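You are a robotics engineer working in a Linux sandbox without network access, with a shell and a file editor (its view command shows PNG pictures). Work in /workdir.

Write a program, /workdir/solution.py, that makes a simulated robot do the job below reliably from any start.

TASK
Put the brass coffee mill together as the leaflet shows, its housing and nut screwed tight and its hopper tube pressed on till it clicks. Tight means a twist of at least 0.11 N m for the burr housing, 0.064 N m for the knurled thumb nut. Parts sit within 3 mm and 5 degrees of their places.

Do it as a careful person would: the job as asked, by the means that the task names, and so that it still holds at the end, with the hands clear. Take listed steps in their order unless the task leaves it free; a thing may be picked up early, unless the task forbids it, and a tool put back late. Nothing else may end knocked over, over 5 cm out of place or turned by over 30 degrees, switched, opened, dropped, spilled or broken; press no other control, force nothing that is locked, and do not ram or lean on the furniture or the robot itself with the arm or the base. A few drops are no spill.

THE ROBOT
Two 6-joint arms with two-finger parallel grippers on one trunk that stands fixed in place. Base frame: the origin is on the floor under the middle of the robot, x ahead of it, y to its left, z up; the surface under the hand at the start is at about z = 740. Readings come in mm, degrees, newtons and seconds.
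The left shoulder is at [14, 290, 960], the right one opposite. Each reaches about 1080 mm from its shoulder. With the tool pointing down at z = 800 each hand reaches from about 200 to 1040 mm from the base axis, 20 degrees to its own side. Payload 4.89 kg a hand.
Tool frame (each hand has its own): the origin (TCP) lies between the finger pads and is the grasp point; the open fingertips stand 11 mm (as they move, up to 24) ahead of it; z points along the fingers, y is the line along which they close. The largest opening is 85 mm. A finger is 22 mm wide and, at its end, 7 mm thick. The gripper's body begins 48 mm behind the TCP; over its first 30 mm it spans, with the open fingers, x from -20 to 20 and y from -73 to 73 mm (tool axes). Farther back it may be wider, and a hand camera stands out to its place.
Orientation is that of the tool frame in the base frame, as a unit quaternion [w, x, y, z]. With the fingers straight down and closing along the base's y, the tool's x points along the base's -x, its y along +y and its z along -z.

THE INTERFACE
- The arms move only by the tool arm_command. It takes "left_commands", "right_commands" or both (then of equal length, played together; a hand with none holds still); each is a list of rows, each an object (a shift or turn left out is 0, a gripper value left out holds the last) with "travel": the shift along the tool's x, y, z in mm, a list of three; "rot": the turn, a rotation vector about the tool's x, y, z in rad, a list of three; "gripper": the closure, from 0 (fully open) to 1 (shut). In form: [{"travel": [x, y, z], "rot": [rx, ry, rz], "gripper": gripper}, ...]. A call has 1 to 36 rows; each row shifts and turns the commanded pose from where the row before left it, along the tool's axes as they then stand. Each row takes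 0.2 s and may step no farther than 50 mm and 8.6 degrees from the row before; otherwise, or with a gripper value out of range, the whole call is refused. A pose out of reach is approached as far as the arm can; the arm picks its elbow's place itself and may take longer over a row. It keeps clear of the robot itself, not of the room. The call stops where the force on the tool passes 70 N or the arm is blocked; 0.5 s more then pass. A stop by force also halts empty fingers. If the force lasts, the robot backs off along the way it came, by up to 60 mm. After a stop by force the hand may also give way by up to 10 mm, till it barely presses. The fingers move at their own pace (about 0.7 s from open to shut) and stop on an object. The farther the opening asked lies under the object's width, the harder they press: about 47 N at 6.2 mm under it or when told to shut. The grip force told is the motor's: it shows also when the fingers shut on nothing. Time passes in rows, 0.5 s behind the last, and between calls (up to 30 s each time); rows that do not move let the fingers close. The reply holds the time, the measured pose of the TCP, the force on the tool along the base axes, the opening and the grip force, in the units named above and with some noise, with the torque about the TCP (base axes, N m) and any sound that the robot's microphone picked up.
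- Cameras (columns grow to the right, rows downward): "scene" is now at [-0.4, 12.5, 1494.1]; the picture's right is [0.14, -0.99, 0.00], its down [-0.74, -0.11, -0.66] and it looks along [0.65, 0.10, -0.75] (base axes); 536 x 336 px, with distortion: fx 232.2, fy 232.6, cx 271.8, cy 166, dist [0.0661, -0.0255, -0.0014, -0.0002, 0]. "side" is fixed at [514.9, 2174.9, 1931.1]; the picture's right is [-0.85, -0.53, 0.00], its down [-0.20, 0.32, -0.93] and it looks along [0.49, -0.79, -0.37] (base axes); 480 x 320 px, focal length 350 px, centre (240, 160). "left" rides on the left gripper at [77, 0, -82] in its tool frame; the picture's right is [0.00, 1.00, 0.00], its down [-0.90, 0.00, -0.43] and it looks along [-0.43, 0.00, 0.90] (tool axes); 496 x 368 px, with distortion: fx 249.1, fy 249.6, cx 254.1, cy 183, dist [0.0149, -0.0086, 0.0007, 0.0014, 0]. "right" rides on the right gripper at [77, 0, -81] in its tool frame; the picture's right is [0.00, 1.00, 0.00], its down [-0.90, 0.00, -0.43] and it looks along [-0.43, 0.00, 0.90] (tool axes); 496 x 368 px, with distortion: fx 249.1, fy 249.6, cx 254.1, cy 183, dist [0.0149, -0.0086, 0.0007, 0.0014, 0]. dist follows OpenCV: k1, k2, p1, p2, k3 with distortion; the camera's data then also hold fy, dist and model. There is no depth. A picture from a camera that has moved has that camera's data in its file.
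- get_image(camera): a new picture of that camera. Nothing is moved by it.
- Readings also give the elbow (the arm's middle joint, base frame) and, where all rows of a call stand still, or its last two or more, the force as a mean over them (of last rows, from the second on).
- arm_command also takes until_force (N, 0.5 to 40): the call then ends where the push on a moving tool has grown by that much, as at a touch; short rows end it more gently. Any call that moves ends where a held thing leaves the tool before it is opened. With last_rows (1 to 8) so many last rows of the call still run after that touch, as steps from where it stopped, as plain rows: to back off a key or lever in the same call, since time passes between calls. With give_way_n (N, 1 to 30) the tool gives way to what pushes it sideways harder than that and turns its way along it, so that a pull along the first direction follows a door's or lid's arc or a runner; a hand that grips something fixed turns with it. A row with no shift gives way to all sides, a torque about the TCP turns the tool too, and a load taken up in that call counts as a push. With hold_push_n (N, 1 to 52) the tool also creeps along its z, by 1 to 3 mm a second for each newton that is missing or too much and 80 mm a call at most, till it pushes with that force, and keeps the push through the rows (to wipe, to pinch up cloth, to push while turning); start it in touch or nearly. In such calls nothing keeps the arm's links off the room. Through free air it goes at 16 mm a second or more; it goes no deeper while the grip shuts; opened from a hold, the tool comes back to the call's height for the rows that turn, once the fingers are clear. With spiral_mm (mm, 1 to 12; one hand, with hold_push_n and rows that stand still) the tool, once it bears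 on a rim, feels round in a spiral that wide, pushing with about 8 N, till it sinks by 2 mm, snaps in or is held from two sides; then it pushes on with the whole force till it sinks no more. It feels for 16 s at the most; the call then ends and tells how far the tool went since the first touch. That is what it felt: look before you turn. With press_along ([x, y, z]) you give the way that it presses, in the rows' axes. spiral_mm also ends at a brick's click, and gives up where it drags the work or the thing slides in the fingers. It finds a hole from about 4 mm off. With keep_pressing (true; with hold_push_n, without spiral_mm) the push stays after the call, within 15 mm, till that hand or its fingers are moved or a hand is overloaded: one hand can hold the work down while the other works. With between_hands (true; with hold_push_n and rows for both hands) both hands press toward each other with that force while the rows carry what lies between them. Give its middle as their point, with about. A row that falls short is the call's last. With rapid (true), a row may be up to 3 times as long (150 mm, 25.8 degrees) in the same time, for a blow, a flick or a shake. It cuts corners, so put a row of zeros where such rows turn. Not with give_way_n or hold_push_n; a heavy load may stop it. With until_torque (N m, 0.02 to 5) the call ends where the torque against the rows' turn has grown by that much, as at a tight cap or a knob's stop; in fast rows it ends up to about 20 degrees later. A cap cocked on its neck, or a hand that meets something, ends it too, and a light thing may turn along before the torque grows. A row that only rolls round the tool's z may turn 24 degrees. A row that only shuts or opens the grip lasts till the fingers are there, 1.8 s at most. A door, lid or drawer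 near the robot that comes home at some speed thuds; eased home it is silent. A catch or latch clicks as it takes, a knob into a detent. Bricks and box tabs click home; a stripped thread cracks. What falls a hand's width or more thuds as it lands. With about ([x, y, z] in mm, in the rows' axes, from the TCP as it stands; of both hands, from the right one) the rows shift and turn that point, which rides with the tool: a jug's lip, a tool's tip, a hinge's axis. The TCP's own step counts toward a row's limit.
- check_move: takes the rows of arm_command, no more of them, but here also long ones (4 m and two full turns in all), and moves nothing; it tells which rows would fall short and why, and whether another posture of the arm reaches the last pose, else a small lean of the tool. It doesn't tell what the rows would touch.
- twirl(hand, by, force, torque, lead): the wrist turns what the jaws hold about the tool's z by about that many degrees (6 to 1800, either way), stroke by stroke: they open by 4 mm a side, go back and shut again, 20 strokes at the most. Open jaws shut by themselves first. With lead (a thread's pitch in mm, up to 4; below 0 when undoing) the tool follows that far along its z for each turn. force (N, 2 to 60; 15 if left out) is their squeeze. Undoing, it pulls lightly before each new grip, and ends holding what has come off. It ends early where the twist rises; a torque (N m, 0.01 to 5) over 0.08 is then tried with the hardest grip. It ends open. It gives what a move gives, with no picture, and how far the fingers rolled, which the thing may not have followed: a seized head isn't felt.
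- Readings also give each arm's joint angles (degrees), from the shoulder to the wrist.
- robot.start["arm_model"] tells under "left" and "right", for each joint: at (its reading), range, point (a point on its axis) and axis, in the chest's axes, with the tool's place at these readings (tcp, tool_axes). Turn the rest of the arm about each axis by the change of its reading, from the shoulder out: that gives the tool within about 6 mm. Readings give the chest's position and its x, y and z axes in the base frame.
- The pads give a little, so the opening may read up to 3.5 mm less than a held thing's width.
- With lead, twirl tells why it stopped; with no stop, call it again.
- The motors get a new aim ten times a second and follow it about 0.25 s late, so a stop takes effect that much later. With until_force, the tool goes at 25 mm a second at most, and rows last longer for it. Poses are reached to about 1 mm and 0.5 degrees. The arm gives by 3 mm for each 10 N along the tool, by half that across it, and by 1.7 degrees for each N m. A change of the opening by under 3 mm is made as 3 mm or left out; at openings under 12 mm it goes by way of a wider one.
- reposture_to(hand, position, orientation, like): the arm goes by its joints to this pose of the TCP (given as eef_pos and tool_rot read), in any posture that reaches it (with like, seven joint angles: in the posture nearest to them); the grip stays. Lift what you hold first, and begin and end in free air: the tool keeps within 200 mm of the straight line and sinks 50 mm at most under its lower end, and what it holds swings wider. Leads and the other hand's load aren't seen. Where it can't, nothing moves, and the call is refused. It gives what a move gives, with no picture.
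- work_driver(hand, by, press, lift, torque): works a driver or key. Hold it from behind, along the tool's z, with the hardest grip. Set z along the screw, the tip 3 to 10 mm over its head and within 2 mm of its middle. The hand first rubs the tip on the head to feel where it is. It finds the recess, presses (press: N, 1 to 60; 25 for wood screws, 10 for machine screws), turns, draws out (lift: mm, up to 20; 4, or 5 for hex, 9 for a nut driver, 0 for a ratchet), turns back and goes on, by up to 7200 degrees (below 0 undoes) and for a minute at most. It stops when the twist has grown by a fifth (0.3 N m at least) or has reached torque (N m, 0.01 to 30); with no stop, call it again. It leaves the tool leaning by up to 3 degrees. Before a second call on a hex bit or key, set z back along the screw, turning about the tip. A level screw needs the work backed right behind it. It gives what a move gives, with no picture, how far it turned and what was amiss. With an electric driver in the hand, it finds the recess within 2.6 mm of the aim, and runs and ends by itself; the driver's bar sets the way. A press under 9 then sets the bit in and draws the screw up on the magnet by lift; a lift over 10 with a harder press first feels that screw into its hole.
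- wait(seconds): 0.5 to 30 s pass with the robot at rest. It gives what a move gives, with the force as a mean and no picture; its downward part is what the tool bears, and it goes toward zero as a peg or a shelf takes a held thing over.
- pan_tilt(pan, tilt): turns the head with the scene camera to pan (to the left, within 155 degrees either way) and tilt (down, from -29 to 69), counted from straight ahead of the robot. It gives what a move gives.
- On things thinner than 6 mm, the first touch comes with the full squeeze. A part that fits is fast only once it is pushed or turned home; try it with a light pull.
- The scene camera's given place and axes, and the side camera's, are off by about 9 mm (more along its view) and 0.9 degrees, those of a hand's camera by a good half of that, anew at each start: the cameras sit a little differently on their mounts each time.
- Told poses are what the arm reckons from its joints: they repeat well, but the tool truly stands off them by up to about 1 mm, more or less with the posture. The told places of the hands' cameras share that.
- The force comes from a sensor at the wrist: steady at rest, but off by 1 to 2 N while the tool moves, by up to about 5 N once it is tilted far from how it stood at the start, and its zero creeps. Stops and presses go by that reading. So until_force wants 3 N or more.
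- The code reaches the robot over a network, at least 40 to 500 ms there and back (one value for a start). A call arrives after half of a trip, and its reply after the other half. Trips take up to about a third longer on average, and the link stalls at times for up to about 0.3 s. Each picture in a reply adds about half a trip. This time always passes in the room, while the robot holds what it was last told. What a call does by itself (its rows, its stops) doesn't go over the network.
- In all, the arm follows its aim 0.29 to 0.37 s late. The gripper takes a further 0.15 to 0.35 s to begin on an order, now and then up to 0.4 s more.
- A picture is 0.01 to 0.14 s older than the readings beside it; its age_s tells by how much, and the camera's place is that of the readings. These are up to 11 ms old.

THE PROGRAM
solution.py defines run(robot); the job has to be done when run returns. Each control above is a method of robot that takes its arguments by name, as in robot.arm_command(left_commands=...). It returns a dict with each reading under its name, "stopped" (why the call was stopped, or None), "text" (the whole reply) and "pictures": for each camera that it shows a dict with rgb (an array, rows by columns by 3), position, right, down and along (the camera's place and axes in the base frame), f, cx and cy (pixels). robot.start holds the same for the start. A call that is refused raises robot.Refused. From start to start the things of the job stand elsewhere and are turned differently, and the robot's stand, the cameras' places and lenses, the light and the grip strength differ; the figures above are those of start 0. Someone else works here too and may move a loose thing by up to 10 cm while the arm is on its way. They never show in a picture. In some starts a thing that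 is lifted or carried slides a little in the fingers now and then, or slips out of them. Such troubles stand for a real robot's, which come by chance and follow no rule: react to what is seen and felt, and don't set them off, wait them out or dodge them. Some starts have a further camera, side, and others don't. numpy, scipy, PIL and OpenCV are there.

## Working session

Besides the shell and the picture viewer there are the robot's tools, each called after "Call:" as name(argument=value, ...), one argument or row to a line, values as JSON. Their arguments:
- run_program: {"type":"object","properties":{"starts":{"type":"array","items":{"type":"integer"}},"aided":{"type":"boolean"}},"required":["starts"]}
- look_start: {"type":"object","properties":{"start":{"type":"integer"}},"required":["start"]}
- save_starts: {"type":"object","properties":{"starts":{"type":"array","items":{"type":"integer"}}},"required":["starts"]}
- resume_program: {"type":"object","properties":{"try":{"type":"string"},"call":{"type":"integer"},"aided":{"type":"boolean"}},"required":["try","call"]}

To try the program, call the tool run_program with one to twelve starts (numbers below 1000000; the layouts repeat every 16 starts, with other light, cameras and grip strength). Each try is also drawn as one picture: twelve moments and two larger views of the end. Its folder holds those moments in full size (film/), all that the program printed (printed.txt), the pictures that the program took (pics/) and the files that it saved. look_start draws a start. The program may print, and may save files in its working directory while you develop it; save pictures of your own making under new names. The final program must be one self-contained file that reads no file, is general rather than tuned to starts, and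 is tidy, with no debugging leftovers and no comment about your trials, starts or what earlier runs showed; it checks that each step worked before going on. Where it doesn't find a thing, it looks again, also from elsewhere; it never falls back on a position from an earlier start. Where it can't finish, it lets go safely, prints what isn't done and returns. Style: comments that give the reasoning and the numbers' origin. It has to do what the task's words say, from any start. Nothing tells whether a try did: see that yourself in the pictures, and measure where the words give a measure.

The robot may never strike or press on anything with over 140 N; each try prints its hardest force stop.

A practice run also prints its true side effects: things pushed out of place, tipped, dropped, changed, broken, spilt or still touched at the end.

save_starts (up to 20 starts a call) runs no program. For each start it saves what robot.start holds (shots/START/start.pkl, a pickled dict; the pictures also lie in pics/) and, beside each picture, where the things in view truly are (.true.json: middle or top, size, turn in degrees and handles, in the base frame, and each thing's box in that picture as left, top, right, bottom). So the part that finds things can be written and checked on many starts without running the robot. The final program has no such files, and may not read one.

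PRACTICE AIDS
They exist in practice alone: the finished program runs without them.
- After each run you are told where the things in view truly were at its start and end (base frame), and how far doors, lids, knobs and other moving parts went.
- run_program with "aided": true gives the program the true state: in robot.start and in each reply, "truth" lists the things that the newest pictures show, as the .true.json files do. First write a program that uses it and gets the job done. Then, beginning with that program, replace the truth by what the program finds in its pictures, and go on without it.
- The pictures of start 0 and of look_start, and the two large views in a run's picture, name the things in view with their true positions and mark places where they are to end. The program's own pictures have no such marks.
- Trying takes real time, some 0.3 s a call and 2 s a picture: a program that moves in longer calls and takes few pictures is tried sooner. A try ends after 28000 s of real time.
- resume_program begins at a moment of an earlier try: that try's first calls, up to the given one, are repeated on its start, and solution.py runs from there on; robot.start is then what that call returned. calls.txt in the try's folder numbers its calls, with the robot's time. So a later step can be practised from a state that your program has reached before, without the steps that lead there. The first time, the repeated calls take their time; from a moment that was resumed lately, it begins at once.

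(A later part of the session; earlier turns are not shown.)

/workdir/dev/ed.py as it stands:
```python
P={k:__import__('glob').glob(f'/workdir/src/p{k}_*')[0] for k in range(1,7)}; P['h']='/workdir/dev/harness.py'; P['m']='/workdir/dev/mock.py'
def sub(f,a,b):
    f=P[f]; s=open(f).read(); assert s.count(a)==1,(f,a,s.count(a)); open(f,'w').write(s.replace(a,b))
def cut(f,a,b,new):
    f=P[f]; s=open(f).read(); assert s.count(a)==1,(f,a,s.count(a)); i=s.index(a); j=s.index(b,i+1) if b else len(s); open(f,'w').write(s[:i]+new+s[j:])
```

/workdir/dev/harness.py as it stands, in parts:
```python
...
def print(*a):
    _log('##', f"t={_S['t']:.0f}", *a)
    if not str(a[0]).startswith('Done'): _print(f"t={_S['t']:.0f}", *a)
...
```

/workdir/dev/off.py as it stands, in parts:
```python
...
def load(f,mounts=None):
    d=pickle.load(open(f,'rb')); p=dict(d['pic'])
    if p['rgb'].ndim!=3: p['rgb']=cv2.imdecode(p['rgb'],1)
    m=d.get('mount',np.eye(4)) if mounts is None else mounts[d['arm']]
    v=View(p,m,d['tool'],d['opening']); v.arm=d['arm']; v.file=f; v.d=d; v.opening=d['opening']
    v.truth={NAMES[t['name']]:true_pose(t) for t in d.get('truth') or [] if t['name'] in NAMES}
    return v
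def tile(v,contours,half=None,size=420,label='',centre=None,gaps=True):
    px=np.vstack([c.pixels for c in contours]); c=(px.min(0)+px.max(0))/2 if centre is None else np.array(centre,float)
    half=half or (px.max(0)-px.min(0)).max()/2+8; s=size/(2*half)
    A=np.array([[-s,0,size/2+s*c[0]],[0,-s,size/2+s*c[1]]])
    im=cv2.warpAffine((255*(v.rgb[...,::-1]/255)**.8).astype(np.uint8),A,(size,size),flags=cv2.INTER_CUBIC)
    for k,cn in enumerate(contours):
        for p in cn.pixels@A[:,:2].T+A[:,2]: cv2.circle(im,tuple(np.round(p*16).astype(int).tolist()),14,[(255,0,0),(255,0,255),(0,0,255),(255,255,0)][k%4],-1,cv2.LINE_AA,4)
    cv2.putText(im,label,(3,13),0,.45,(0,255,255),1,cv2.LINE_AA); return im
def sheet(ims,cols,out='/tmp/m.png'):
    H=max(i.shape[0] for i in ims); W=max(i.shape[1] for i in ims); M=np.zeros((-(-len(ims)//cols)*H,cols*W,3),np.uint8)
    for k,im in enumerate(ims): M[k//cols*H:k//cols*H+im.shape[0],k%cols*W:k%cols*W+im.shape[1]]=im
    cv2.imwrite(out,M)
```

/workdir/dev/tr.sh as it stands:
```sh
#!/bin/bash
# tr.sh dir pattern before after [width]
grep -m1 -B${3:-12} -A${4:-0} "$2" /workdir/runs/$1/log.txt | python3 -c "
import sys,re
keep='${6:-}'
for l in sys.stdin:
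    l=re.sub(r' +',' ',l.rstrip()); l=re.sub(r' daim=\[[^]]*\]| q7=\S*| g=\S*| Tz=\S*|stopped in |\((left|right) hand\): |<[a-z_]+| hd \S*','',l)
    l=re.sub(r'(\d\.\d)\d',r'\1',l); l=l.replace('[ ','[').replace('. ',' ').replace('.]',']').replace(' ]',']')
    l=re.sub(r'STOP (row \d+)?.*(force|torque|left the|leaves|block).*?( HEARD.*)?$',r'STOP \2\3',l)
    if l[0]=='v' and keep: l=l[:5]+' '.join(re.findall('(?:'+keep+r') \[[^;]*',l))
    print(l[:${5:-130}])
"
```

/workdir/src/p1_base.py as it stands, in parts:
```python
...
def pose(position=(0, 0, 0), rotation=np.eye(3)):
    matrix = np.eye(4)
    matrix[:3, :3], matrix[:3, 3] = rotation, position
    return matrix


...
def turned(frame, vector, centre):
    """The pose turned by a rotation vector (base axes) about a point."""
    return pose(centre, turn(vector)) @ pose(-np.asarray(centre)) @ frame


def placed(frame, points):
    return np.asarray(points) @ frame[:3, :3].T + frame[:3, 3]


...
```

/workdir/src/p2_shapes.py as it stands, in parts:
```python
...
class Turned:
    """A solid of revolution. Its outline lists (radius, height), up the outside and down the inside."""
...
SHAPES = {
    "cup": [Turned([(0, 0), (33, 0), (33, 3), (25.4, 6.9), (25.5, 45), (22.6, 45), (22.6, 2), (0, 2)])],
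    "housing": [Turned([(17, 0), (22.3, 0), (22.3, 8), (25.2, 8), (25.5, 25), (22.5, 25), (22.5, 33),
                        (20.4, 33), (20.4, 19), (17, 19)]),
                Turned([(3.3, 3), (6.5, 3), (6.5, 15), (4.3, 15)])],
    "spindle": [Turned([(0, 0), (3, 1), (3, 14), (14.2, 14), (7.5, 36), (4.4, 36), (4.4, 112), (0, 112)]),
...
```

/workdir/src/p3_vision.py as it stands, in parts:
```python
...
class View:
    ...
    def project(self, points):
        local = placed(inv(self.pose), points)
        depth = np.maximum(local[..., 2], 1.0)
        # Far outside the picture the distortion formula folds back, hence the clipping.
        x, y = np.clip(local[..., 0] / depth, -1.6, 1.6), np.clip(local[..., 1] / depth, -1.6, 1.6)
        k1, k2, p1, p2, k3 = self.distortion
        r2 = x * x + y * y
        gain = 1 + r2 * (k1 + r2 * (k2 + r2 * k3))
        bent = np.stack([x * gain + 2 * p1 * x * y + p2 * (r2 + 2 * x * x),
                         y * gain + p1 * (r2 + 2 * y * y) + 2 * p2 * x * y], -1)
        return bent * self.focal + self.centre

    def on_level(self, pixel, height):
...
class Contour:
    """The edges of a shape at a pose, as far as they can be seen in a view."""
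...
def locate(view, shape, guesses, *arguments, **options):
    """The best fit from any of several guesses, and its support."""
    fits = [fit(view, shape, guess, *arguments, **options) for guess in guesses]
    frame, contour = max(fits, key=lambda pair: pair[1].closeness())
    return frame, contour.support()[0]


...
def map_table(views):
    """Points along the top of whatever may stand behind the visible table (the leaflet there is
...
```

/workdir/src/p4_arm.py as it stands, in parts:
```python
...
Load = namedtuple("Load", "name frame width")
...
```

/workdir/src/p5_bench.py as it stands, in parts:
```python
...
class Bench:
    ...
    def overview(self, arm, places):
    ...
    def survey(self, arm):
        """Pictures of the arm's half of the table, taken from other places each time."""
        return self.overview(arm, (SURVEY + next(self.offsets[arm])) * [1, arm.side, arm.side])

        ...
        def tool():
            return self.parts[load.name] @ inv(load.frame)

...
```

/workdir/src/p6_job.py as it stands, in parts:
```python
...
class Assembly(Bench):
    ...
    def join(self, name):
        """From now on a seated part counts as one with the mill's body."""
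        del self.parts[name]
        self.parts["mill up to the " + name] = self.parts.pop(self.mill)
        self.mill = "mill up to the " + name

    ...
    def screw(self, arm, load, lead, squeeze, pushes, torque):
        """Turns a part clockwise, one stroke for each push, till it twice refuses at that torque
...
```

```bash
cd /workdir && ls runs | tail -8; grep -h "^##" runs/031_start1/log.txt | cut -c1-120; dev/tr.sh 031_start1 "sits nut" 0 75 120 nut | grep -v "^ fit" | tail -62
```

```text
030_start8
031_start1
031_start12
031_start2
031_start4
031_start5
031_start9
tmp
## t=34 Done: find the parts
## t=70 Done: stand the cup within reach
## t=165 Done: screw the burr housing into the cup
## t=203 Done: put the spindle in
## t=243 Done: put the ring burr in
## t=261 Trying again: the tube is not in the fingers.
## t=365 Done: press the hopper tube on
## t=400 Done: put the lid on
## t=446 Done: put the crank on
## t=677 Trying again: the nut does not come tight.
## t=860 Done: screw the thumb nut on
## t=879 end cpu 29 calls 450
c261 t=508.0 l jaws n=1 p=[598.8 0.1 938.6] yaw=-226.7 w=19.5 F=[-0.4 0.4 0.8]
c262 t=509.4 l bear n=3 p=[598.9 0 938.6] yaw=-226.7 w=19.5 F=[-0.8 0.7 4.6]
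c263 t=514.5 l spin n=16 p=[598.7 -0.1 936.9] yaw=-166.6 w=19.1 F=[0.4 0 4.6]
c264 t=515.5 l ease n=1 p=[598.7 -0.1 937] yaw=-166.6 w=19.1 F=[0.5 -0.3 0.7]
c265 t=517.0 l jaws n=1 p=[598.7 -0.1 937] yaw=-166.6 w=35.6 F=[0.7 -0.2 0.6]
c266 t=521.4 l spin n=18 p=[598.5 0 936.9] yaw=-226.7 w=35.6 F=[0.1 -0.7 0.5]
c267 t=523.0 l jaws n=1 p=[598.4 0 936.9] yaw=-226.7 w=20.1 F=[-0.1 -1.1 0.5]
c268 t=524.5 l bear n=3 p=[598.5 -0.1 936.8] yaw=-226.7 w=20.1 F=[-0.8 -0.7 6.1]
c269 t=528.5 l spin n=16 p=[598.5 -0.1 935.8] yaw=-166.2 w=19.5 F=[-0.6 -0.2 4.1]
c270 t=529.6 l ease n=1 p=[598.4 -0.1 935.8] yaw=-166.3 w=19.5 F=[-0.2 -0.5 0.1]
c271 t=531.0 l jaws n=1 p=[598.5 -0.1 935.8] yaw=-166.4 w=34.6 F=[-0.4 -0.5 -0.0]
c272 t=535.5 l spin n=18 p=[598.6 -0.1 936] yaw=-226.8 w=34.6 F=[0.2 -0.4 -0.1]
c273 t=537.1 l jaws n=1 p=[598.6 -0.1 936] yaw=-226.8 w=20.1 F=[0.2 -0.4 -0.2]
c274 t=538.5 l bear n=3 p=[598.6 -0.2 936] yaw=-226.8 w=20.1 F=[-0.4 -0.0 5.4]
c275 t=542.6 l spin n=16 p=[598.5 -0.3 934.7] yaw=-166.4 w=20.1 F=[-1.1 0.2 4.7]
c276 t=543.6 l ease n=1 p=[598.4 -0.2 934.7] yaw=-166.6 w=20.1 F=[-0.6 -0.2 0.6]
c277 t=545.1 l jaws n=1 p=[598.4 -0.2 934.7] yaw=-166.6 w=35.3 F=[-0.4 -0.2 0.4]
c278 t=549.5 l spin n=18 p=[598.4 -0.1 934.7] yaw=-226.9 w=35.3 F=[-0.4 0.1 0.2]
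c279 t=551.0 l jaws n=1 p=[598.4 -0.1 934.7] yaw=-226.9 w=19.1 F=[-0.5 0.3 0.1]
c280 t=552.4 l bear n=3 p=[598.4 -0.1 934.6] yaw=-226.9 w=19.1 F=[-1.0 0.6 4.0]
c281 t=556.4 l spin n=16 p=[598.5 -0.1 933.6] yaw=-166.6 w=19.1 F=[-1.3 0.5 3.9]
c282 t=557.5 l ease n=1 p=[598.4 -0.1 933.7] yaw=-166.9 w=19.1 F=[-0.3 0.1 0.2]
c283 t=559.0 l jaws n=1 p=[598.4 -0.1 933.7] yaw=-166.9 w=35.6 F=[-0.0 -0.1 -0.0]
c284 t=563.4 l spin n=18 p=[598 0.8 933.3] yaw=-226.4 w=35.6 F=[-0.2 -0.1 0.3]
c285 t=564.8 l jaws n=1 p=[597.9 0.8 933.3] yaw=-226.4 w=19.5 F=[-0.3 -0.3 0.5]
c286 t=566.3 l bear n=3 p=[598 0.8 933.2] yaw=-226.4 w=19.5 F=[-0.7 -0.1 4.4]
c287 t=570.3 l spin n=16 p=[598 0.1 931.9] yaw=-166.6 w=19.5 F=[-1.4 1.7 3.3]
c288 t=571.3 l ease n=1 p=[597.9 0.2 931.9] yaw=-166.7 w=19.5 F=[-0.3 0.9 -0.1]
c289 t=572.8 l jaws n=1 p=[598 0.2 931.9] yaw=-166.7 w=34.6 F=[-0.3 0.6 -0.4]
c290 t=577.2 l spin n=18 p=[598 0.3 931.5] yaw=-226.5 w=34.6 F=[0.2 0.4 0.4]
c291 t=579.1 l jaws n=1 p=[598 0.2 931.6] yaw=-226.7 w=20.1 F=[0.4 0.4 0.5]
c292 t=580.5 l bear n=3 p=[598 0.2 931.5] yaw=-226.7 w=20.1 F=[0 0.8 4.4]
c293 t=584.5 l spin n=16 p=[598 -0.1 930.6] yaw=-166.3 w=20.1 F=[-1 0.9 4]
c294 t=585.6 l ease n=1 p=[598 0 930.6] yaw=-166.4 w=20.1 F=[-0.4 0.6 0.2]
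c295 t=587.0 l jaws n=1 p=[598 0 930.7] yaw=-166.4 w=35.3 F=[-0.4 0.7 -0.0]
c296 t=591.5 l spin n=18 p=[598.3 0.1 930.6] yaw=-226.8 w=35.3 F=[-0.4 0.2 0.5]
c297 t=593.6 l jaws n=1 p=[598.3 0 930.6] yaw=-226.8 w=19.1 F=[-0.5 0.1 0.6]
c298 t=595.1 l bear n=3 p=[598.4 0 930.6] yaw=-226.8 w=19.1 F=[-1.2 0.5 6.3]
c299 t=599.1 l spin n=16 p=[598.5 -0.2 929.6] yaw=-166.6 w=19.1 F=[-1.4 0.1 3.9]
c300 t=600.2 l ease n=1 p=[598.4 -0.2 929.7] yaw=-166.8 w=19.1 F=[-0.7 -0.5 0.1]
c301 t=601.6 l jaws n=1 p=[598.4 -0.2 929.7] yaw=-166.8 w=35.6 F=[-0.5 -0.5 0.0]
c302 t=606.1 l spin n=18 p=[598.3 0.1 929.6] yaw=-226.8 w=35.6 F=[-0.1 0.4 0.4]
c303 t=608.2 l jaws n=1 p=[598.3 0.2 929.6] yaw=-226.8 w=19.5 F=[-0.1 0.5 0.4]
c304 t=609.7 l bear n=3 p=[598.3 0.1 929.6] yaw=-226.8 w=19.5 F=[-0.6 0.8 4.2]
c305 t=613.2 l spin n=16 p=[597.7 0.1 928.6] yaw=-70.4 w=19.1 F=[-1.1 -0.1 0.3] STOP torque
c306 t=614.6 l bear n=3 p=[597.8 0.1 928.6] yaw=-69.4 w=19.1 F=[-0.5 -0.3 3.8]
c307 t=616.1 l bear n=3 p=[597.9 0.1 928.5] yaw=-69.4 w=19.1 F=[-1.1 0.2 7.8]
c308 t=617.6 l spin n=10 p=[597.9 0.1 928.6] yaw=-74.2 w=19.1 F=[-0.2 -0.3 0.6] STOP torque
c309 t=619.2 l jaws n=1 p=[597.9 0.1 928.6] yaw=-74.0 w=35.6 F=[0.1 -0.2 -0.4]
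v068 nut [598, 0] z905 y38 t1 sq=41
 sits nut False lift 1.0 s=0.2 min 0.1
c311 t=623.3 l spin n=14 p=[597.9 0.1 928.7] yaw=-226.7 w=35.6 F=[-0.3 0.4 0.0]
c312 t=625.6 l jaws n=1 p=[597.8 0.1 928.7] yaw=-226.7 w=20.1 F=[-0.4 0.4 0.0]
c313 t=627.1 l bear n=3 p=[598 0 928.7] yaw=-226.7 w=20.1 F=[-0.8 0.5 5.5]
c314 t=628.5 l spin n=16 p=[598.2 -0.2 926.7] yaw=-259.3 w=19.5 F=[-0.7 1 -0.3] STOP torque
c315 t=629.9 l bear n=3 p=[598.2 0 926.6] yaw=-258.6 w=19.5 F=[-1.1 2.3 3.9]
c316 t=631.3 l bear n=3 p=[598.3 0.1 926.5] yaw=-258.6 w=19.5 F=[-1.1 2.2 6.1]
c317 t=633.0 l spin n=10 p=[598.3 0.1 926.5] yaw=-264.3 w=19.5 F=[-0.9 0.9 -0.2] STOP torque
c318 t=634.6 l jaws n=1 p=[598.3 0.1 926.5] yaw=-264.2 w=34.6 F=[-0.4 0.6 -0.7]
v069 nut [597, -1] z905 y38 t1 sq=41
 sits nut False lift -1.5 s=0.3 min 0.1
c320 t=636.7 l spin n=4 p=[598.4 0.1 926.6] yaw=-226.7 w=34.6 F=[-0.0 0.0 0.4]
```

```bash
cd /workdir && for s in 5 9 12; do echo == $s; grep -h "^##" runs/031_start$s/log.txt | tail -4| cut -c1-100; awk '/Done: put the crank on/{f=1} f' runs/031_start$s/log.txt | grep -E "STOP|sits|spin.* n=10 " | grep -v feed | sed -E 's/ +/ /g; s/daim=\[[^]]*\]//; s/stopped in//' | cut -c1-175 | head -12; done
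```

```text
== 5
## t=517 Done: put the crank on
## t=763 Trying again: the nut does not come tight.
## t=834 Done: screw the thumb nut on
## t=847 end cpu 27 calls 386
 sits nut True lift -0.5 s=0.67 min 0.22
c304 t=665.7 r spin<screw n=16 p=[ 622.4 -144.2 928.6]  yaw=-207.0 q7=-139 w=20.1 g=20.4 F=[0. 0. 1.9] Tz=0.0 STOP  row 3 (right hand): the torque grew by the amount asked; th
c306 t=670.6 r spin<screw n=10 p=[ 622.7 -144.5 928.6]  yaw=-225.9 q7=-120 w=20.1 g=20.6 F=[-1.2 -0.5 7.1] Tz=0.05 
c312 t=679.8 r spin<screw n=16 p=[ 622.4 -144.4 928.5]  yaw=-207.7 q7=-139 w=20.1 g=17.2 F=[0.3 0.2 2.1] Tz=-0.01 STOP  row 3 (right hand): the torque grew by the amount asked
c314 t=684.8 r spin<screw n=10 p=[ 622.8 -144.8 928.4]  yaw=-227.2 q7=-119 w=20.1 g=16.9 F=[-1.1 -0.7 7.6] Tz=0.05 
c320 t=694.7 r spin<screw n=16 p=[ 622.8 -144.8 928.8]  yaw=-214.6 q7=-132 w=20.1 g=16.3 F=[ 0.2 -0.1 1.9] Tz=0.02 STOP  row 4 (right hand): the torque grew by the amount aske
c322 t=699.5 r spin<screw n=10 p=[ 623.1 -144.8 928.8]  yaw=-232.7 q7=-114 w=20.1 g=16.1 F=[-1.7 -1.2 7.5] Tz=0.04 
c328 t=709.4 r spin<screw n=16 p=[ 623.6 -144.7 929. ]  yaw=-217.4 q7=-129 w=19.2 g=20.7 F=[-0.7 -0.4 1. ] Tz=0.04 STOP  row 4 (right hand): the torque grew by the amount aske
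c330 t=714.1 r spin<screw n=10 p=[ 623.8 -144.5 928.9]  yaw=-235.4 q7=-111 w=19.2 g=21.5 F=[-1.3 -1. 7.1] Tz=0.01 
c336 t=725.2 r spin<screw n=16 p=[ 622.2 -145.2 928.9]  yaw=55.4 q7=-42 w=19.2 g=19.8 F=[-1.8 -1.1 1.3] Tz=0.01 STOP  row 9 (right hand): the torque grew by the amount asked; 
c338 t=730.0 r spin<screw n=10 p=[ 622. -144.9 928.8]  yaw=36.8 q7=-23 w=19.2 g=19.7 F=[-1.6 -0.7 6.1] Tz=0.02 
c344 t=740.6 r spin<screw n=16 p=[ 622.7 -144.7 928.8]  yaw=-218.4 q7=-128 w=19.2 g=19.8 F=[-0.7 -0.3 0.8] Tz=-0.01 STOP  row 4 (right hand): the torque grew by the amount ask
== 9
## t=602 Done: put the lid on
## t=650 Done: put the crank on
## t=866 Done: screw the thumb nut on
## t=877 end cpu 32 calls 431
 sits nut True lift -0.5 s=0.67 min 0.20
c406 t=824.7 l spin<screw n=16 p=[546.7 0.3 928. ]  yaw=-44.7 q7=16 w=20.0 g=19.9 F=[0.1 1.6 1.2] Tz=-0.01 STOP  row 11 (left hand): the torque grew by the amount asked; th 
c409 t=832.4 l spin<screw n=10 p=[547.1 0.5 926.3]  yaw=-64.2 q7=36 w=20.0 g=18.4 F=[1.1 0.3 4.3] Tz=0.05 
c415 t=843.0 l spin<screw n=16 p=[546.6 0.3 926.1]  yaw=-233.7 q7=-155 w=19.6 g=19.5 F=[-0.3 1.7 0.8] Tz=-0.01 STOP  row 2 (left hand): the torque grew by the amount asked; th
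c418 t=849.1 l spin<screw n=10 p=[546.8 0.2 925.1]  yaw=-252.8 q7=-136 w=19.2 g=16.8 F=[0.9 0.5 3.8] Tz=0.01 
c424 t=858.5 l spin<screw n=16 p=[546.6 0.5 924.3]  yaw=-246.3 q7=-142 w=18.9 g=16.7 F=[0. 2.9 0.9] Tz=-0.01 STOP  row 3 (left hand): the torque grew by the amount asked; the 
c427 t=864.6 l spin<screw n=10 p=[547.4 0.7 924. ]  yaw=-261.4 q7=-127 w=19.2 g=16.8 F=[0.7 1.7 1.1] Tz=0.03 STOP  row 9 (left hand): the torque grew by the amount asked; the 
 sits nut True lift 0.5 s=0.32 min 0.10
== 12
## t=425 Done: put the lid on
## t=479 Done: put the crank on
## t=644 Done: screw the thumb nut on
## t=664 end cpu 27 calls 346
 sits nut True lift -2.0 s=0.81 min 0.27
c338 t=638.8 r spin<screw n=16 p=[568.6 42.5 928.3]  yaw=68.2 q7=-37 w=19.6 g=19.7 F=[-0.6 -0.8 0.5] Tz=-0.04 STOP  row 8 (right hand): the torque grew by the amount asked; th
c340 t=642.2 r spin<screw n=10 p=[568.2 42.7 928.3]  yaw=61.0 q7=-30 w=19.6 g=18.7 F=[-0.6 0. 1. ] Tz=0.06 STOP  row 5 (right hand): the torque grew by the amount asked; th 
 sits nut True lift 0.0 s=0.34 min 0.12
```

```bash
cd /workdir && ls runs/031_start5 | grep -v pkl; ls runs/031_start5/film; awk '/Done: put the crank on/{f=1} f' runs/031_start5/log.txt | grep -E "^v|^##| l " | sed -E 's/ +/ /g; s/daim=\[[^]]*\]//; s/stopped in//; s/(cup|housing|ring|tube|lid|block) \[[^;]*;//g' | cut -c1-165 | head -40; tail -c 600 runs/031_start5/printed.txt
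```

```text
calls.txt
film
film.png
log.txt
pics
printed.txt
solution.py
00_0s.png
01_28s.png
02_77s.png
03_111s.png
04_161s.png
05_203s.png
06_284s.png
07_357s.png
08_496s.png
09_613s.png
10_798s.png
11_847s.png
## t=517 Done: put the crank on
v061 reach_for<take nut [533, 43] z740 y12 t0 sq=-14
v062 reach_for<take nut [533, 43] z740 y12 t0 sq=-14
v063 bring<set_on  spindle [622, -143] z779 y-14 t0;   crank [613, -179] z890 y-104 t2;   nut [675, -198] z904 y-33 t0 sq=-14
v064 bring<set_on  spindle [622, -143] z779 y-14 t0;   crank [613, -179] z890 y-104 t2;   nut [620, -143] z937 y-33 t0 sq=-14
v065 let_go<bring  spindle [622, -143] z779 y-13 t1;   crank [613, -179] z889 y-103 t3;   nut [621, -144] z911 y-36 t1 sq=-14
v066 slant_views<<genexpr> crank [613, -179] z889 y-103 t3 sq=-14
c264 t=566.8 l travel<fit_nut n=22 p=[ 544.6 -116.8 958.3]  yaw=-19.0 q7=-10 w=0.0 g=33.1 F=[-1.6 0.5 -1.4] Tz=-0.02 
c265 t=569.6 l fit_nut<run n=9 p=[ 544.3 -117.1 913.2]  yaw=-19.0 q7=-10 w=0.0 g=33.6 F=[-1.8 0.5 -1.4] Tz=-0.01 
v067 reach_for<fit_nut  spindle [622, -143] z779 y-13 t1;   crank [613, -179] z889 y-103 t3;   nut [621, -144] z911 y-36 t1 sq=-14
v068 reach_for<fit_nut  spindle [622, -143] z779 y-13 t1;   crank [613, -179] z889 y-103 t3;   nut [621, -144] z911 y-36 t1 sq=-14
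## t=763 Trying again: the nut does not come tight.
c359 t=776.4 l travel<park n=24 p=[ 430.7 564.6 1060.2]  yaw=0.0 q7=41 w=0.0 g=33.5 F=[-0.74 0.41 -0.06] Tz=-0.02 
v069 slant_views<<genexpr> sq=-14
c363 t=791.5 l travel<fit_nut n=22 p=[ 542.8 -126.4 959.1]  yaw=-8.7 q7=-17 w=0.0 g=33.5 F=[-1.7 1.1 -1.2] Tz=-0.15 
c364 t=793.9 l fit_nut<run n=9 p=[ 542.6 -126.4 932.6]  yaw=-8.8 q7=-17 w=0.0 g=33.1 F=[-2.3 0.9 -0.5] Tz=-0.11 STOP  row 8 (left hand): the force on the tool change
v070 reach_for<fit_nut  spindle [622, -143] z779 y-89 t1;   crank [585, -144] z889 y-179 t3;   nut [621, -143] z906 y-151 t1 sq=-14
v071 reach_for<fit_nut  spindle [622, -143] z779 y-89 t1;   crank [585, -144] z889 y-179 t3;   nut [621, -143] z906 y-151 t1 sq=-14
v072 screw<fit_nut  spindle [622, -144] z779 y-97 t1;   crank [586, -143] z889 y178 t3;   nut [621, -144] z905 y-120 t1 sq=-14
## t=834 Done: screw the thumb nut on
c386 t=846.6 l travel<park n=25 p=[ 429.3 560.1 1060.7]  yaw=-0.0 q7=41 w=0.0 g=33.3 F=[-0.27 0.28 -0.08] Tz=-0.02 
## t=847 end cpu 27 calls 386
t=61 Trying again: the housing is not where it was.
t=763 Trying again: the nut does not come tight.
t=847 end cpu 27 calls 386
```

```bash
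cd /workdir && for d in 030_start8 031_start1 031_start5 031_start9 031_start12; do echo == $d; grep -E "^v.*screw<fit_nut" runs/$d/log.txt | sed -E 's/ +/ /g; s/(cup|housing|ring|tube|lid|block) \[[^;]*;//g; s/ +/ /g' | cut -c1-150 | tail -3; done; python3 - <<'E'
import pickle,glob
f=sorted(glob.glob('/workdir/runs/031_start12/v*screw.pkl'))[-1]
d=pickle.load(open(f,'rb'))
for t in d['truth']:
    if 'nut' in t['name'] or 'crank' in t['name']: print(t)
E
```

```text
== 030_start8
v061 screw<fit_nut spindle [627, 136] z779 y160 t1; crank [619, 101] z891 y-103 t1; nut [627, 136] z905 y43 t1 sq=12
== 031_start1
v071 screw<fit_nut spindle [598, 0] z779 y107 t1; crank [563, -10] z889 y-165 t3; nut [598, -1] z905 y43 t1 sq=41
v072 screw<fit_nut spindle [598, 0] z779 y104 t1; crank [563, -10] z888 y-166 t4; nut [598, -1] z905 y40 t1 sq=41
v076 screw<fit_nut spindle [599, -1] z779 y94 t1; crank [564, -8] z892 y-169 t1; nut [598, -1] z905 y30 t1 sq=41
== 031_start5
v072 screw<fit_nut spindle [622, -144] z779 y-97 t1; crank [586, -143] z889 y178 t3; nut [621, -144] z905 y-120 t1 sq=-14
== 031_start9
v078 screw<fit_nut spindle [547, 0] z779 y-76 t1; crank [514, -12] z891 y-161 t2; nut [547, 0] z905 y64 t1 sq=-5
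== 031_start12
v073 screw<fit_nut spindle [568, 43] z779 y122 t1; crank [596, 65] z890 y38 t2; nut [568, 43] z905 y-2 t1 sq=-15
{'name': 'mill crank', 'centre': [596.0, 65.0, 908.0], 'size': [86.0, 19.0, 32.0], 'yaw': 38.0, 'tilt': 2, 'foot_top_z': [890.0, 925.0]}
{'name': 'knurled thumb nut', 'centre': [568.0, 43.0, 912.0], 'size': [20.0, 19.0, 13.0], 'yaw': -2.0, 'tilt': 1, 'foot_top_z': [905.0, 919.0]}
```

```bash
cd /workdir && awk '/Done: screw the burr/{f=1} /Done: put the spindle/{f=0} f' runs/031_start9/log.txt | grep -E "^v|^##|fit|sits" | sed -E 's/ +/ /g; s/(cup|housing|ring|tube|lid|block|nut|crank) \[[^;]*;//g; s/ +/ /g; s/<[a-z_<>]+//' | cut -c1-150 | head -44; python3 - <<'E'
import json,glob
for s in range(16):
    f=glob.glob(f'/workdir/shots/{s}/pics/*scene*.true.json')
    if s==0 and f: print([t['name'] for t in json.load(open(f[0]))] if isinstance(json.load(open(f[0])),list) else json.load(open(f[0])).keys())
E
```

```text
## t=181 Done: screw the burr housing into the cup
v020 reach_for spindle [729, 134] z745 y-100 t0; block [729, 135] z740 y-100 t0 sq=0
 fit spot spindle s=0.58 [729.14 134.42 744.91] tilt [0. 0.] hd 80.6 moved [ 0.45 2.59 -0.02]
v021 reach_for spindle [729, 134] z745 y-100 t0; block [729, 135] z740 y-100 t0 sq=0
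 fit spot spindle s=0.58 [729.06 134.79 744.93] tilt [0. 0.] hd 80.5 moved [-0.07 0.37 0.02]
v022 bring spindle [607, 48] z819 y-120 t1; housing [549, 0] z776 y-42 t0 sq=0
 fit spot_load spindle s=0.53 [604.77 46.24 815.24] tilt [-0.67 1.05] hd 60.1 moved [-13.67 -11.76 -3.97]
 fit spot mill up to the housing s=0.66 [547.78 -0.21 739.98] tilt [0. 0.] hd -0.1 moved [-0.59 -0.55 -0.02]
v023 let_go spindle [549, 1] z779 y-121 t0; housing [549, 2] z776 y-42 t0 sq=0
 fit spot spindle s=0.51 [546.33 -0.1 779.01] tilt [-1.51 1.49] hd 60.6 moved [-1.45 0.11 0.01]
 fit spot_spindle ? s=0.60 [546.34 -0.07 779.01] tilt [-1.51 1.49] hd 60.6 moved [0.01 0.03 0. ]
v024 slant_views ring [634, 140] z740 y-176 t0 sq=-41
 fit spot mill up to the housing s=0.66 [548.28 1.29 739.79] tilt [0. 0.] hd 0.0 moved [ 0.5 1.5 -0.21]
 sits spindle False lift 4.5 s=0.43 min 0.27
v025 let_go spindle [550, -1] z778 y-121 t3; housing [549, 2] z776 y-42 t0 sq=-41
 fit spot spindle s=0.42 [554.31 -3.54 778.98] tilt [-0.01 -1.5 ] hd -41.1 moved [ 6.03 -4.83 -0.02]
 fit spot_spindle ? s=0.67 [554.09 -4.42 778.98] tilt [-0.01 -1.5 ] hd -41.1 moved [-0.22 -0.88 0. ]
v026 let_go spindle [550, -2] z778 y-121 t3; housing [549, 1] z776 y-42 t0 sq=-40
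 fit spot spindle s=0.35 [546.59 -1.55 778.97] tilt [1.5 1.5] hd -40.7 moved [-1.68 -2.84 -0.03]
 fit spot_spindle ? s=0.53 [546.55 -1.58 778.97] tilt [1.5 1.5] hd -40.7 moved [-0.04 -0.04 0. ]
v027 slant_views sq=-38
 fit spot mill up to the housing s=0.68 [548.09 1.47 739.87] tilt [0. 0.] hd -0.0 moved [-0.19 0.18 -0.13]
 sits spindle False lift 3.0 s=0.50 min 0.34
## t=244 Trying again: the spindle does not sit right.
v028 slant_views sq=-38
 fit spot mill up to the housing s=0.64 [548.28 1.48 739.9 ] tilt [0. 0.] hd 0.0 moved [ 0.19 0.01 -0.1 ]
 sits spindle False lift 2.5 s=0.52 min 0.34
v029 reach_for spindle [550, -2] z778 y-121 t3; housing [549, 1] z776 y-42 t0 sq=-38
 fit spot spindle s=0.50 [547.76 1.34 781.51] tilt [2.69 0.83] hd -36.8 moved [-0.51 -0.14 0.01]
v030 reach_for spindle [550, -2] z778 y-121 t3; housing [549, 1] z776 y-42 t0 sq=-38
 fit spot spindle s=0.38 [548.1 1.26 781.45] tilt [2.68 0.86] hd -36.1 moved [ 0.33 -0.07 -0.06]
v031 bring spindle [609, 47] z817 y1 t1; housing [549, 1] z776 y-42 t0 sq=-38
 fit spot_load spindle s=0.45 [613.12 50.85 819.11] tilt [ 1.7 -1.91] hd 89.9 moved [-7.41 -5.68 -0.44]
 fit spot mill up to the housing s=0.69 [548.25 1.21 739.95] tilt [0. 0.] hd 0.0 moved [-0.03 -0.26 -0.05]
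## t=356 Trying again: the spindle does not go in.
v032 bring spindle [606, 44] z817 y-1 t3; housing [549, 1] z776 y-42 t0 sq=-38
 fit spot_load spindle s=0.52 [603.35 41.87 818.91] tilt [-1.91 2.34] hd 89.8 moved [-17.38 -12.93 -1.81]
 fit spot mill up to the housing s=0.67 [547.93 1.18 739.93] tilt [0. 0.] hd -0.0 moved [-0.31 -0.04 -0.07]
v033 let_go spindle [548, 2] z779 y-1 t0; housing [548, 2] z776 y-42 t0 sq=-38
 fit spot spindle s=0.44 [547.91 2.39 778.95] tilt [-0. 0.] hd 89.6 moved [-0.02 1.21 -0.05]
 fit spot_spindle ? s=0.50 [547.92 2.37 778.95] tilt [-0. 0.] hd 89.6 moved [ 0. -0.02 0. ]
v034 slant_views ring [634, 140] z740 y-176 t0 sq=-38
 fit spot mill up to the housing s=0.67 [547.26 1.47 739.79] tilt [0. 0.] hd 0.0 moved [-0.67 0.29 -0.21]
 sits spindle True lift 2.0 s=0.46 min 0.28
dict_keys(['time_s', 'things'])
```

```bash
cd /workdir && cat dev/tm.py; cat dev/mock.py; cat dev/zm.py
```

```text
exec(open('/workdir/dev/off.py').read())
ims=[]
for d in sorted(sum((glob.glob('/workdir/runs/'+a) for a in sys.argv[1:]),[])):
    M={'left':np.eye(4),'right':np.eye(4)}
    V=[load(f,M) for f in sorted(glob.glob(d+'/v*survey.pkl')+glob.glob(d+'/v00[1-8]*overview.pkl'))]
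    V=[v for v in V if (v.rgb.min(2)>250).mean()<.04]
    tr={}; [tr.update(v.truth) for v in V]
    try: W,S=map_table(V)
    except TypeError: W,S=map_table(V,tr or pickle.load(open(glob.glob(d+'/v009*')[0],'rb'))['parts'])
    cells=np.stack(np.meshgrid(np.arange(1300,200,-4.),np.arange(850,-850,-4.),740,indexing='ij'),-1)[:,:,0]
    st=np.array([np.where((sample((~silhouette(v,*v.fingers)).astype(np.float32),v.project(cells))>.99)[...,None],sample(v.rgb,v.project(cells)),np.nan) for v in V])
    import warnings; warnings.simplefilter('ignore')
    im=np.ascontiguousarray(np.nan_to_num(np.nanmedian(st,0))[...,::-1]).astype(np.uint8)
    for P,c in ((W,(0,0,255)),(S,(255,0,0))):
        for p in P: cv2.circle(im,(int((850-p[1])/4),int((1300-p[0])/4)),0 if c[0] else 1,c,-1)
    cv2.putText(im,d.split('/')[-1],(3,13),0,.45,(0,255,255),1); ims.append(im)
sheet(ims,3)
# kinematic mock: runs the whole job's planning on true layouts (optionally with parts moved)
exec(open('/workdir/dev/off.py').read())
import json, time
def layout(s):
    T={}
    for d in glob.glob('/workdir/shots/*'):
        if int(d.split('/')[-1])%16==s:
            for f in glob.glob(d+'/pics/*.true.json'):
                for t in json.load(open(f))['things']: T[t['name']]=t
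    return {NAMES[n]:true_pose(t) for n,t in T.items() if n in NAMES}
CLOCK=[0]
def setpose(arm,T,q=None):
    r=arm.readings; x,y,z,w=Rotation.from_matrix(T[:3,:3]).as_quat()
    r[arm.name+'_eef_pos']=T[:3,3].copy(); r[arm.name+'_tool_rot']=[w,x,y,z]
    p=arm.posture(T)
    if p is not None: r[arm.name+'_joint angles']=[0]*6+[p[0][5]]
    else: print('    !! out of range',T[:3,3],yaw_of(T),sys._getframe(3).f_code.co_name)
def call(self,control,**a):
    rows=a[self.name+'_commands']; CLOCK[0]+=len(rows)*.2+.9; setpose(self,self.aim); self.stopped=None
    if 'gripper' in rows[0]: self.readings[self.name+'_grip_width']=85.2*(1-rows[0]['gripper'])
    if 'until_torque' in a or sys._getframe(3).f_code.co_name=='put_down' and 'until_force' in a: self.stopped='x'
Arm.call=call; Arm.look=lambda s:None; Arm.bear=lambda s,*a:setattr(s,'heard','snap')
def cl(s):
    if s.load: s.readings[s.name+'_grip_width']=s.load.width
Arm.check_load=cl
for n in dir(Assembly):
    if n.startswith('spot') or n.startswith('check_'): setattr(Assembly,n,lambda s,*a,**k:None)
Assembly.sits=lambda s,*a:True
def trial(s,rng=None):
    class R: start=pickle.load(open(f'/workdir/shots/{s}/start.pkl','rb')); Refused=OSError
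    A=Assembly(R); P=layout(s); P['block']=shifted(P['spindle'],-5*Z)
    xy=np.array([placed(T,MIDDLE[n]) for n,T in P.items()]); front,back=xy[:,0].min()-5,xy[:,0].max()+100
    msg=''
    if rng is not None:
        n=rng.choice([k for k in P if k not in('spindle','block')])
        for _ in range(99):
            T=shifted(P[n],rng.uniform(60,100)*direction(rng.uniform(0,360))); c=placed(T,MIDDLE[n])
            if front<c[0]<back-50 and min(cdist(placed(T,CLOUD[n]),placed(F,CLOUD[k])).min() for k,F in P.items() if k!=n)>20: P[n]=T; msg=f'{n}->{c[:2]}'; break
    def explore():
        A.park(); nv=[len(A.survey(a)) for a in A.arms]; A.parts=dict(P); assert nv==[4,4],nv
        A.walls=np.array([(back,y,1005) for y in np.arange(-210,211,10.)+xy[:,1].mean()])
        A.spots=np.array([(x,y,740.) for x in np.arange(front,back-60,10) for y in range(-400,500,10)])
    A.explore=explore; CLOCK[0]=0; t=time.time(); sh=[]; o=A.shift; A.shift=lambda n,*a:(sh.append(n),o(n,*a))[1]
    try:
        for st in A.steps(): st[1](*st[2:])
        A.park(); res='ok'
    except Trouble as e: res=f'FAIL {st[0]}: {e}'
    if res!='ok' or rng is None: print(s,msg,res,A.parts.get(A.mill,np.eye(4))[:2,3],sh,f'{CLOCK[0]:.0f}s cpu {time.time()-t:.0f}',flush=True)
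    return A
if __name__=='__main__':
    for s in (map(int,sys.argv[2:]) if sys.argv[2:] else range(16)):
        for k in range(max(1,int(sys.argv[1]))): trial(s,np.random.default_rng(s*100+k) if int(sys.argv[1]) else None)
# zm.py cols size spec... ; spec = dir:num:x,y,z:halfmm  (crop round a base point)
exec(open('/workdir/dev/off.py').read())
ims=[]
class E: pixels=np.array([[-99,-99.]])
for sp in sys.argv[3:]:
    d,ns,p,h=sp.split(':'); p=np.array(p.split(','),float)
    for n in ns.split(','):
        v=load(glob.glob(f'/workdir/runs/{d}/v{int(n):03d}_*')[0]); dist=norm(v.pose[:3,3]-p)
        ims.append(tile(v,[E],float(h)*250/dist,int(sys.argv[2]),f'{d[-7:]} {n} d={dist:.0f}',v.project(p)))
sheet(ims,int(sys.argv[1]))
```

```bash
cd /workdir && cat dev/off.py; for d in runs/03[01]_*; do grep -A2 -E "^v.* bring.*spindle" $d/log.txt | grep -B2 "spot_load.* spindle" | grep -E "^v|inhand" | sed -E 's/ +/ /g; s/(cup|housing|ring|tube|lid|block|nut|crank) \[[^;]*;?//g; s/ +/ /g; s/<[a-z_<>]+//' | paste - - | sed "s|^|$d |"; done
```

```text
# offline helpers: exec the sources, load pickled views
import glob, pickle, sys, os
for _f in sorted(glob.glob('/workdir/src/p*.py')): exec(compile(open(_f).read(), _f, 'exec'))
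np.set_printoptions(precision=2, suppress=True, linewidth=170)
NAMES={'mill cup':'cup','burr housing':'housing','burr spindle':'spindle','ring burr':'ring','hopper tube':'tube','domed lid':'lid','mill crank':'crank','knurled thumb nut':'nut','spindle block':'block'}
HT={'cup':45,'housing':33,'spindle':136,'ring':24,'tube':75,'lid':21,'crank':32,'nut':13,'block':19}
def true_pose(t):
    n=NAMES[t['name']]; R=turn(t['yaw']*Z); c=np.array(t['centre'],float)
    if t['tilt']>45 or n=='tube' and t['foot_top_z'][1]-t['foot_top_z'][0]<60: R=R@turn(90*Y); return pose(c-R[:,2]*HT[n]/2,R)
    c[2]=t['foot_top_z'][0]
    if n=='crank': c-=35.3*R[:,0]
    return pose(c,R)
def load(f,mounts=None):
    d=pickle.load(open(f,'rb')); p=dict(d['pic'])
    if p['rgb'].ndim!=3: p['rgb']=cv2.imdecode(p['rgb'],1)
    m=d.get('mount',np.eye(4)) if mounts is None else mounts[d['arm']]
    v=View(p,m,d['tool'],d['opening']); v.arm=d['arm']; v.file=f; v.d=d; v.opening=d['opening']
    v.truth={NAMES[t['name']]:true_pose(t) for t in d.get('truth') or [] if t['name'] in NAMES}
    return v
def tile(v,contours,half=None,size=420,label='',centre=None,gaps=True):
    px=np.vstack([c.pixels for c in contours]); c=(px.min(0)+px.max(0))/2 if centre is None else np.array(centre,float)
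    half=half or (px.max(0)-px.min(0)).max()/2+8; s=size/(2*half)
    A=np.array([[-s,0,size/2+s*c[0]],[0,-s,size/2+s*c[1]]])
    im=cv2.warpAffine((255*(v.rgb[...,::-1]/255)**.8).astype(np.uint8),A,(size,size),flags=cv2.INTER_CUBIC)
    for k,cn in enumerate(contours):
        for p in cn.pixels@A[:,:2].T+A[:,2]: cv2.circle(im,tuple(np.round(p*16).astype(int).tolist()),14,[(255,0,0),(255,0,255),(0,0,255),(255,255,0)][k%4],-1,cv2.LINE_AA,4)
    cv2.putText(im,label,(3,13),0,.45,(0,255,255),1,cv2.LINE_AA); return im
def sheet(ims,cols,out='/tmp/m.png'):
    H=max(i.shape[0] for i in ims); W=max(i.shape[1] for i in ims); M=np.zeros((-(-len(ims)//cols)*H,cols*W,3),np.uint8)
    for k,im in enumerate(ims): M[k//cols*H:k//cols*H+im.shape[0],k%cols*W:k%cols*W+im.shape[1]]=im
    cv2.imwrite(out,M)
runs/031_start1 v022 bring spindle [656, 49] z820 y-135 t0; 	 inhand spindle [0.1 0.31 0.52] tilt 0
runs/031_start12 v022 bring spindle [631, 82] z819 y165 t0; 	 inhand spindle [-0.49 -0.45 0.59] tilt 0
runs/031_start5 v024 bring spindle [623, -69] z819 y-15 t0; 	 inhand spindle [0.28 0.7 0.35] tilt 0
runs/031_start9 v022 bring spindle [607, 48] z819 y-120 t1; 	 inhand spindle [ 0.19 -0.14 -0.14] tilt 1
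runs/031_start9 v031 bring spindle [609, 47] z817 y1 t1; 	 inhand spindle [ 0.34 -0.25 -2.3 ] tilt 1
runs/031_start9 v032 bring spindle [606, 44] z817 y-1 t3; 	 inhand spindle [-2.39 -1.69 -2.2 ] tilt 3
```

```bash
cd /workdir && cat > dev/sp1.py <<'E'
exec(open('/workdir/dev/off.py').read())
ims=[]
for d,n in (('031_start1',22),('031_start12',22),('031_start5',24),('031_start9',22),('031_start9',31),('031_start9',32)):
    v=load(glob.glob(f'runs/{d}/v{n:03d}_*')[0]); L=Load(*v.d['load']); held=v.tool@L.frame
    across=v.tool[:3,1]; ahead=np.cross(across,Z)
    play = np.block([[np.array([2 * ahead, 0.5 * across, 0 * Z]), np.zeros((3, 3))],[np.zeros(3), across]])
    g=[turned(held,a*across,v.tool[:3,3]) for a in np.arange(-9,9.1,1.5)]
    F,s=locate(v,SHAPES['spindle'],g,5,play,axes=(ahead,Z))
    print(d,n,f's={s:.2f} foot',(F-held)[:3,3]@ahead,'tip',(placed(F,136*Z)-placed(held,136*Z))@ahead, 'eye',placed(inv(held),v.pose[:3,3]))
    ims.append(tile(v,[Contour(v,SHAPES['spindle'],F)],50,330,f'{d} {n}',v.project(placed(held,100*Z))))
sheet(ims,3)
E
python3 dev/sp1.py
```

```text
031_start1 22 s=0.60 foot 1.1130893802052393 tip 0.8320908432800739 eye [ -3.25  -1.06 209.76]
031_start12 22 s=0.57 foot -0.18233380837897462 tip 0.14781147897066926 eye [  6.17  -2.06 215.4 ]
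031_start5 24 s=0.57 foot -0.37115116790151703 tip -0.008517603454547409 eye [  4.34   0.33 208.65]
031_start9 22 s=0.53 foot -2.754665344093588 tip 0.12265041981463615 eye [ -2.3    1.5  205.32]
031_start9 31 s=0.45 foot 6.047728568972265 tip -0.6381399533819944 eye [ -5.57   6.79 205.63]
031_start9 32 s=0.52 foot -6.309259796473635 tip 0.8252142315405057 eye [ -2.75   3.93 206.08]
```

View /tmp/m.png

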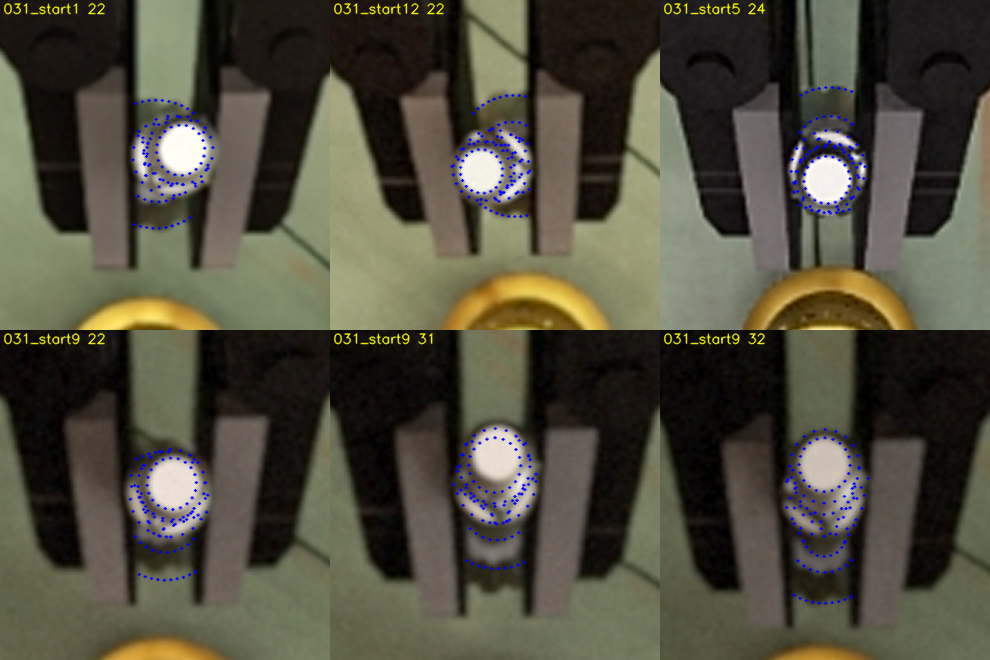

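```bash
cd /workdir && cat > dev/sp1.py <<'E'
exec(open('/workdir/dev/off.py').read())
ims=[]
ENDS=[Turned([(0,14),(14.2,14),(0,60)]), Turned([(0,130),(2.9,135),(0,136)])]
for d,n in (('031_start1',22),('031_start12',22),('031_start5',24),('031_start9',22),('031_start9',31),('031_start9',32)):
    v=load(glob.glob(f'runs/{d}/v{n:03d}_*')[0]); L=Load(*v.d['load']); held=v.tool@L.frame
    across=v.tool[:3,1]; ahead=np.cross(across,Z)
    out=[]
    for shape,zp in ((SHAPES['spindle'],1),(SHAPES['spindle'][::2],0),(SHAPES['spindle'][::2],1),(ENDS,1)):
        play = np.block([[np.array([2 * ahead, 0.5 * across, zp * Z]), np.zeros((3, 3))],[np.zeros(3), across]])
        g=[turned(held,a*across,v.tool[:3,3]) for a in np.arange(-9,9.1,1.5)]
        F,s=locate(v,shape,g,5,play,axes=(ahead,Z))
        out.append(f's={s:.2f} ft {(F-held)[:3,3]@ahead:5.1f} z {(F-held)[2,3]:4.1f}')
    print(d[-7:],n,' | '.join(out))
    ims.append(tile(v,[Contour(v,shape,F)],30,300,f'{d} {n}',v.project(placed(held,100*Z))))
sheet(ims,3)
E
python3 dev/sp1.py
```

```text
_start1 22 s=0.60 ft   1.1 z -0.8 | s=0.64 ft   1.1 z -0.0 | s=0.64 ft   1.1 z  0.1 | s=0.48 ft  -7.0 z -0.2
start12 22 s=0.57 ft  -0.2 z -4.1 | s=0.57 ft  -0.2 z -4.3 | s=0.57 ft  -0.2 z -4.1 | s=0.45 ft  -0.1 z -4.3
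_start5 24 s=0.56 ft  -0.4 z -3.2 | s=0.54 ft  -0.4 z -0.8 | s=0.54 ft  -0.4 z -1.0 | s=0.52 ft -13.6 z  5.4
_start9 22 s=0.53 ft  -2.8 z -3.9 | s=0.56 ft  -2.9 z -3.9 | s=0.56 ft  -2.9 z -3.9 | s=0.53 ft  -4.5 z  4.4
_start9 31 s=0.45 ft   0.9 z  4.1 | s=0.52 ft  10.0 z -3.5 | s=0.52 ft  10.0 z -3.5 | s=0.55 ft   7.5 z  4.8
_start9 32 s=0.52 ft  -6.3 z -1.5 | s=0.52 ft  -6.1 z -2.1 | s=0.52 ft  -6.1 z -2.3 | s=0.43 ft  11.0 z  4.1
```

```bash
cd /workdir && python3 - <<'E'
exec(open('dev/ed.py').read())
sub(3,'''        depth = np.maximum(local[..., 2], 1.0)
        # Far outside the picture the distortion formula folds back, hence the clipping.
        x, y = np.clip(local[..., 0] / depth, -1.6, 1.6), np.clip(local[..., 1] / depth, -1.6, 1.6)
        k1, k2, p1, p2, k3 = self.distortion
        r2 = x * x + y * y
        gain = 1 + r2 * (k1 + r2 * (k2 + r2 * k3))
        bent = np.stack([x * gain + 2 * p1 * x * y + p2 * (r2 + 2 * x * x),
                         y * gain + p1 * (r2 + 2 * y * y) + 2 * p2 * x * y], -1)
        return bent * self.focal + self.centre
''','''        ideal = local[..., :2] / np.maximum(local[..., 2:], 0.1 * norm(local, axis=-1, keepdims=True))
        x, y = np.moveaxis(ideal, -1, 0)
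        k1, k2, p1, p2, k3 = self.distortion
        r2 = x * x + y * y
        gain = 1 + r2 * (k1 + r2 * (k2 + r2 * k3))
        bent = np.stack([x * gain + 2 * p1 * x * y + p2 * (r2 + 2 * x * x),
                         y * gain + p1 * (r2 + 2 * y * y) + 2 * p2 * x * y], -1)
        # Beyond the picture's corners the distortion formula would fold back into the picture.
        return np.where(r2[..., None] < 2.2, bent, ideal) * self.focal + self.centre
''')
E
cat > dev/tm2.py <<'E'
exec(open('/workdir/dev/off.py').read())
for d in sorted(glob.glob('/workdir/runs/026*')+glob.glob('/workdir/runs/031*')):
    M={'left':np.eye(4),'right':np.eye(4)}
    V=[load(f,M) for f in sorted(glob.glob(d+'/v*survey.pkl')+glob.glob(d+'/v00[1-8]*overview.pkl'))]
    V=[v for v in V if (v.rgb.min(2)>250).mean()<.04]
    if not V: continue
    W,S=map_table(V); m=abs(S[:,1])<100
    tr={}; [tr.update(v.truth) for v in V]; xy=np.array([T[:2,3] for T in tr.values()]) if tr else np.zeros((1,2))
    print(d[-11:], 'x',S[m,0].min(),S[m,0].max(),'y',S[:,1].min(),S[:,1].max(),'walls',W[abs(W[:,1])<200,0].min(initial=9999),'parts',xy.min(0).round(),xy.max(0).round(), 'r2max',(((np.array([[0,0],[496,368]])-V[0].centre)/V[0].focal)**2).max(0).sum().round(2))
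E
python3 dev/tm2.py
```

```text
026_start16 x 540.0 910.0 y -520.0 900.0 walls 960.0 parts [ 565. -241.] [888. 332.] r2max 1.59
026_start19 x 670.0 1040.0 y -560.0 620.0 walls 1100.0 parts [ 682. -251.] [957. 201.] r2max 1.59
026_start21 x 530.0 880.0 y -420.0 900.0 walls 910.0 parts [ 533. -144.] [816. 355.] r2max 1.59
026_start22 x 660.0 1020.0 y -520.0 720.0 walls 1090.0 parts [ 646. -239.] [948. 215.] r2max 1.59
026_start25 x 550.0 1140.0 y -380.0 900.0 walls 960.0 parts [516. 134.] [741. 542.] r2max 1.59
026_start30 x 660.0 990.0 y -310.0 780.0 walls 1040.0 parts [ 693. -244.] [964. 388.] r2max 1.59
026_start31 x 600.0 1170.0 y -430.0 760.0 walls 980.0 parts [ 580. -169.] [950. 509.] r2max 1.59
026_start45 x 540.0 850.0 y -700.0 520.0 walls 910.0 parts [ 546. -372.] [837. 163.] r2max 1.59
/031_start1 x 590.0 940.0 y -520.0 900.0 walls 1000.0 parts [ 672. -273.] [891. 261.] r2max 1.59
031_start12 x 560.0 900.0 y -620.0 610.0 walls 960.0 parts [ 563. -366.] [865. 296.] r2max 1.59
/031_start2 x 560.0 930.0 y -440.0 900.0 walls 940.0 parts [ 588. -196.] [852. 450.] r2max 1.59
/031_start4 x 510.0 870.0 y -610.0 660.0 walls 930.0 parts [ 511. -358.] [817. 189.] r2max 1.59
/031_start5 x 530.0 870.0 y -420.0 770.0 walls 910.0 parts [ 533. -144.] [816. 355.] r2max 1.59
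/031_start9 x 540.0 1140.0 y -380.0 900.0 walls 960.0 parts [516. 134.] [741. 542.] r2max 1.59
```

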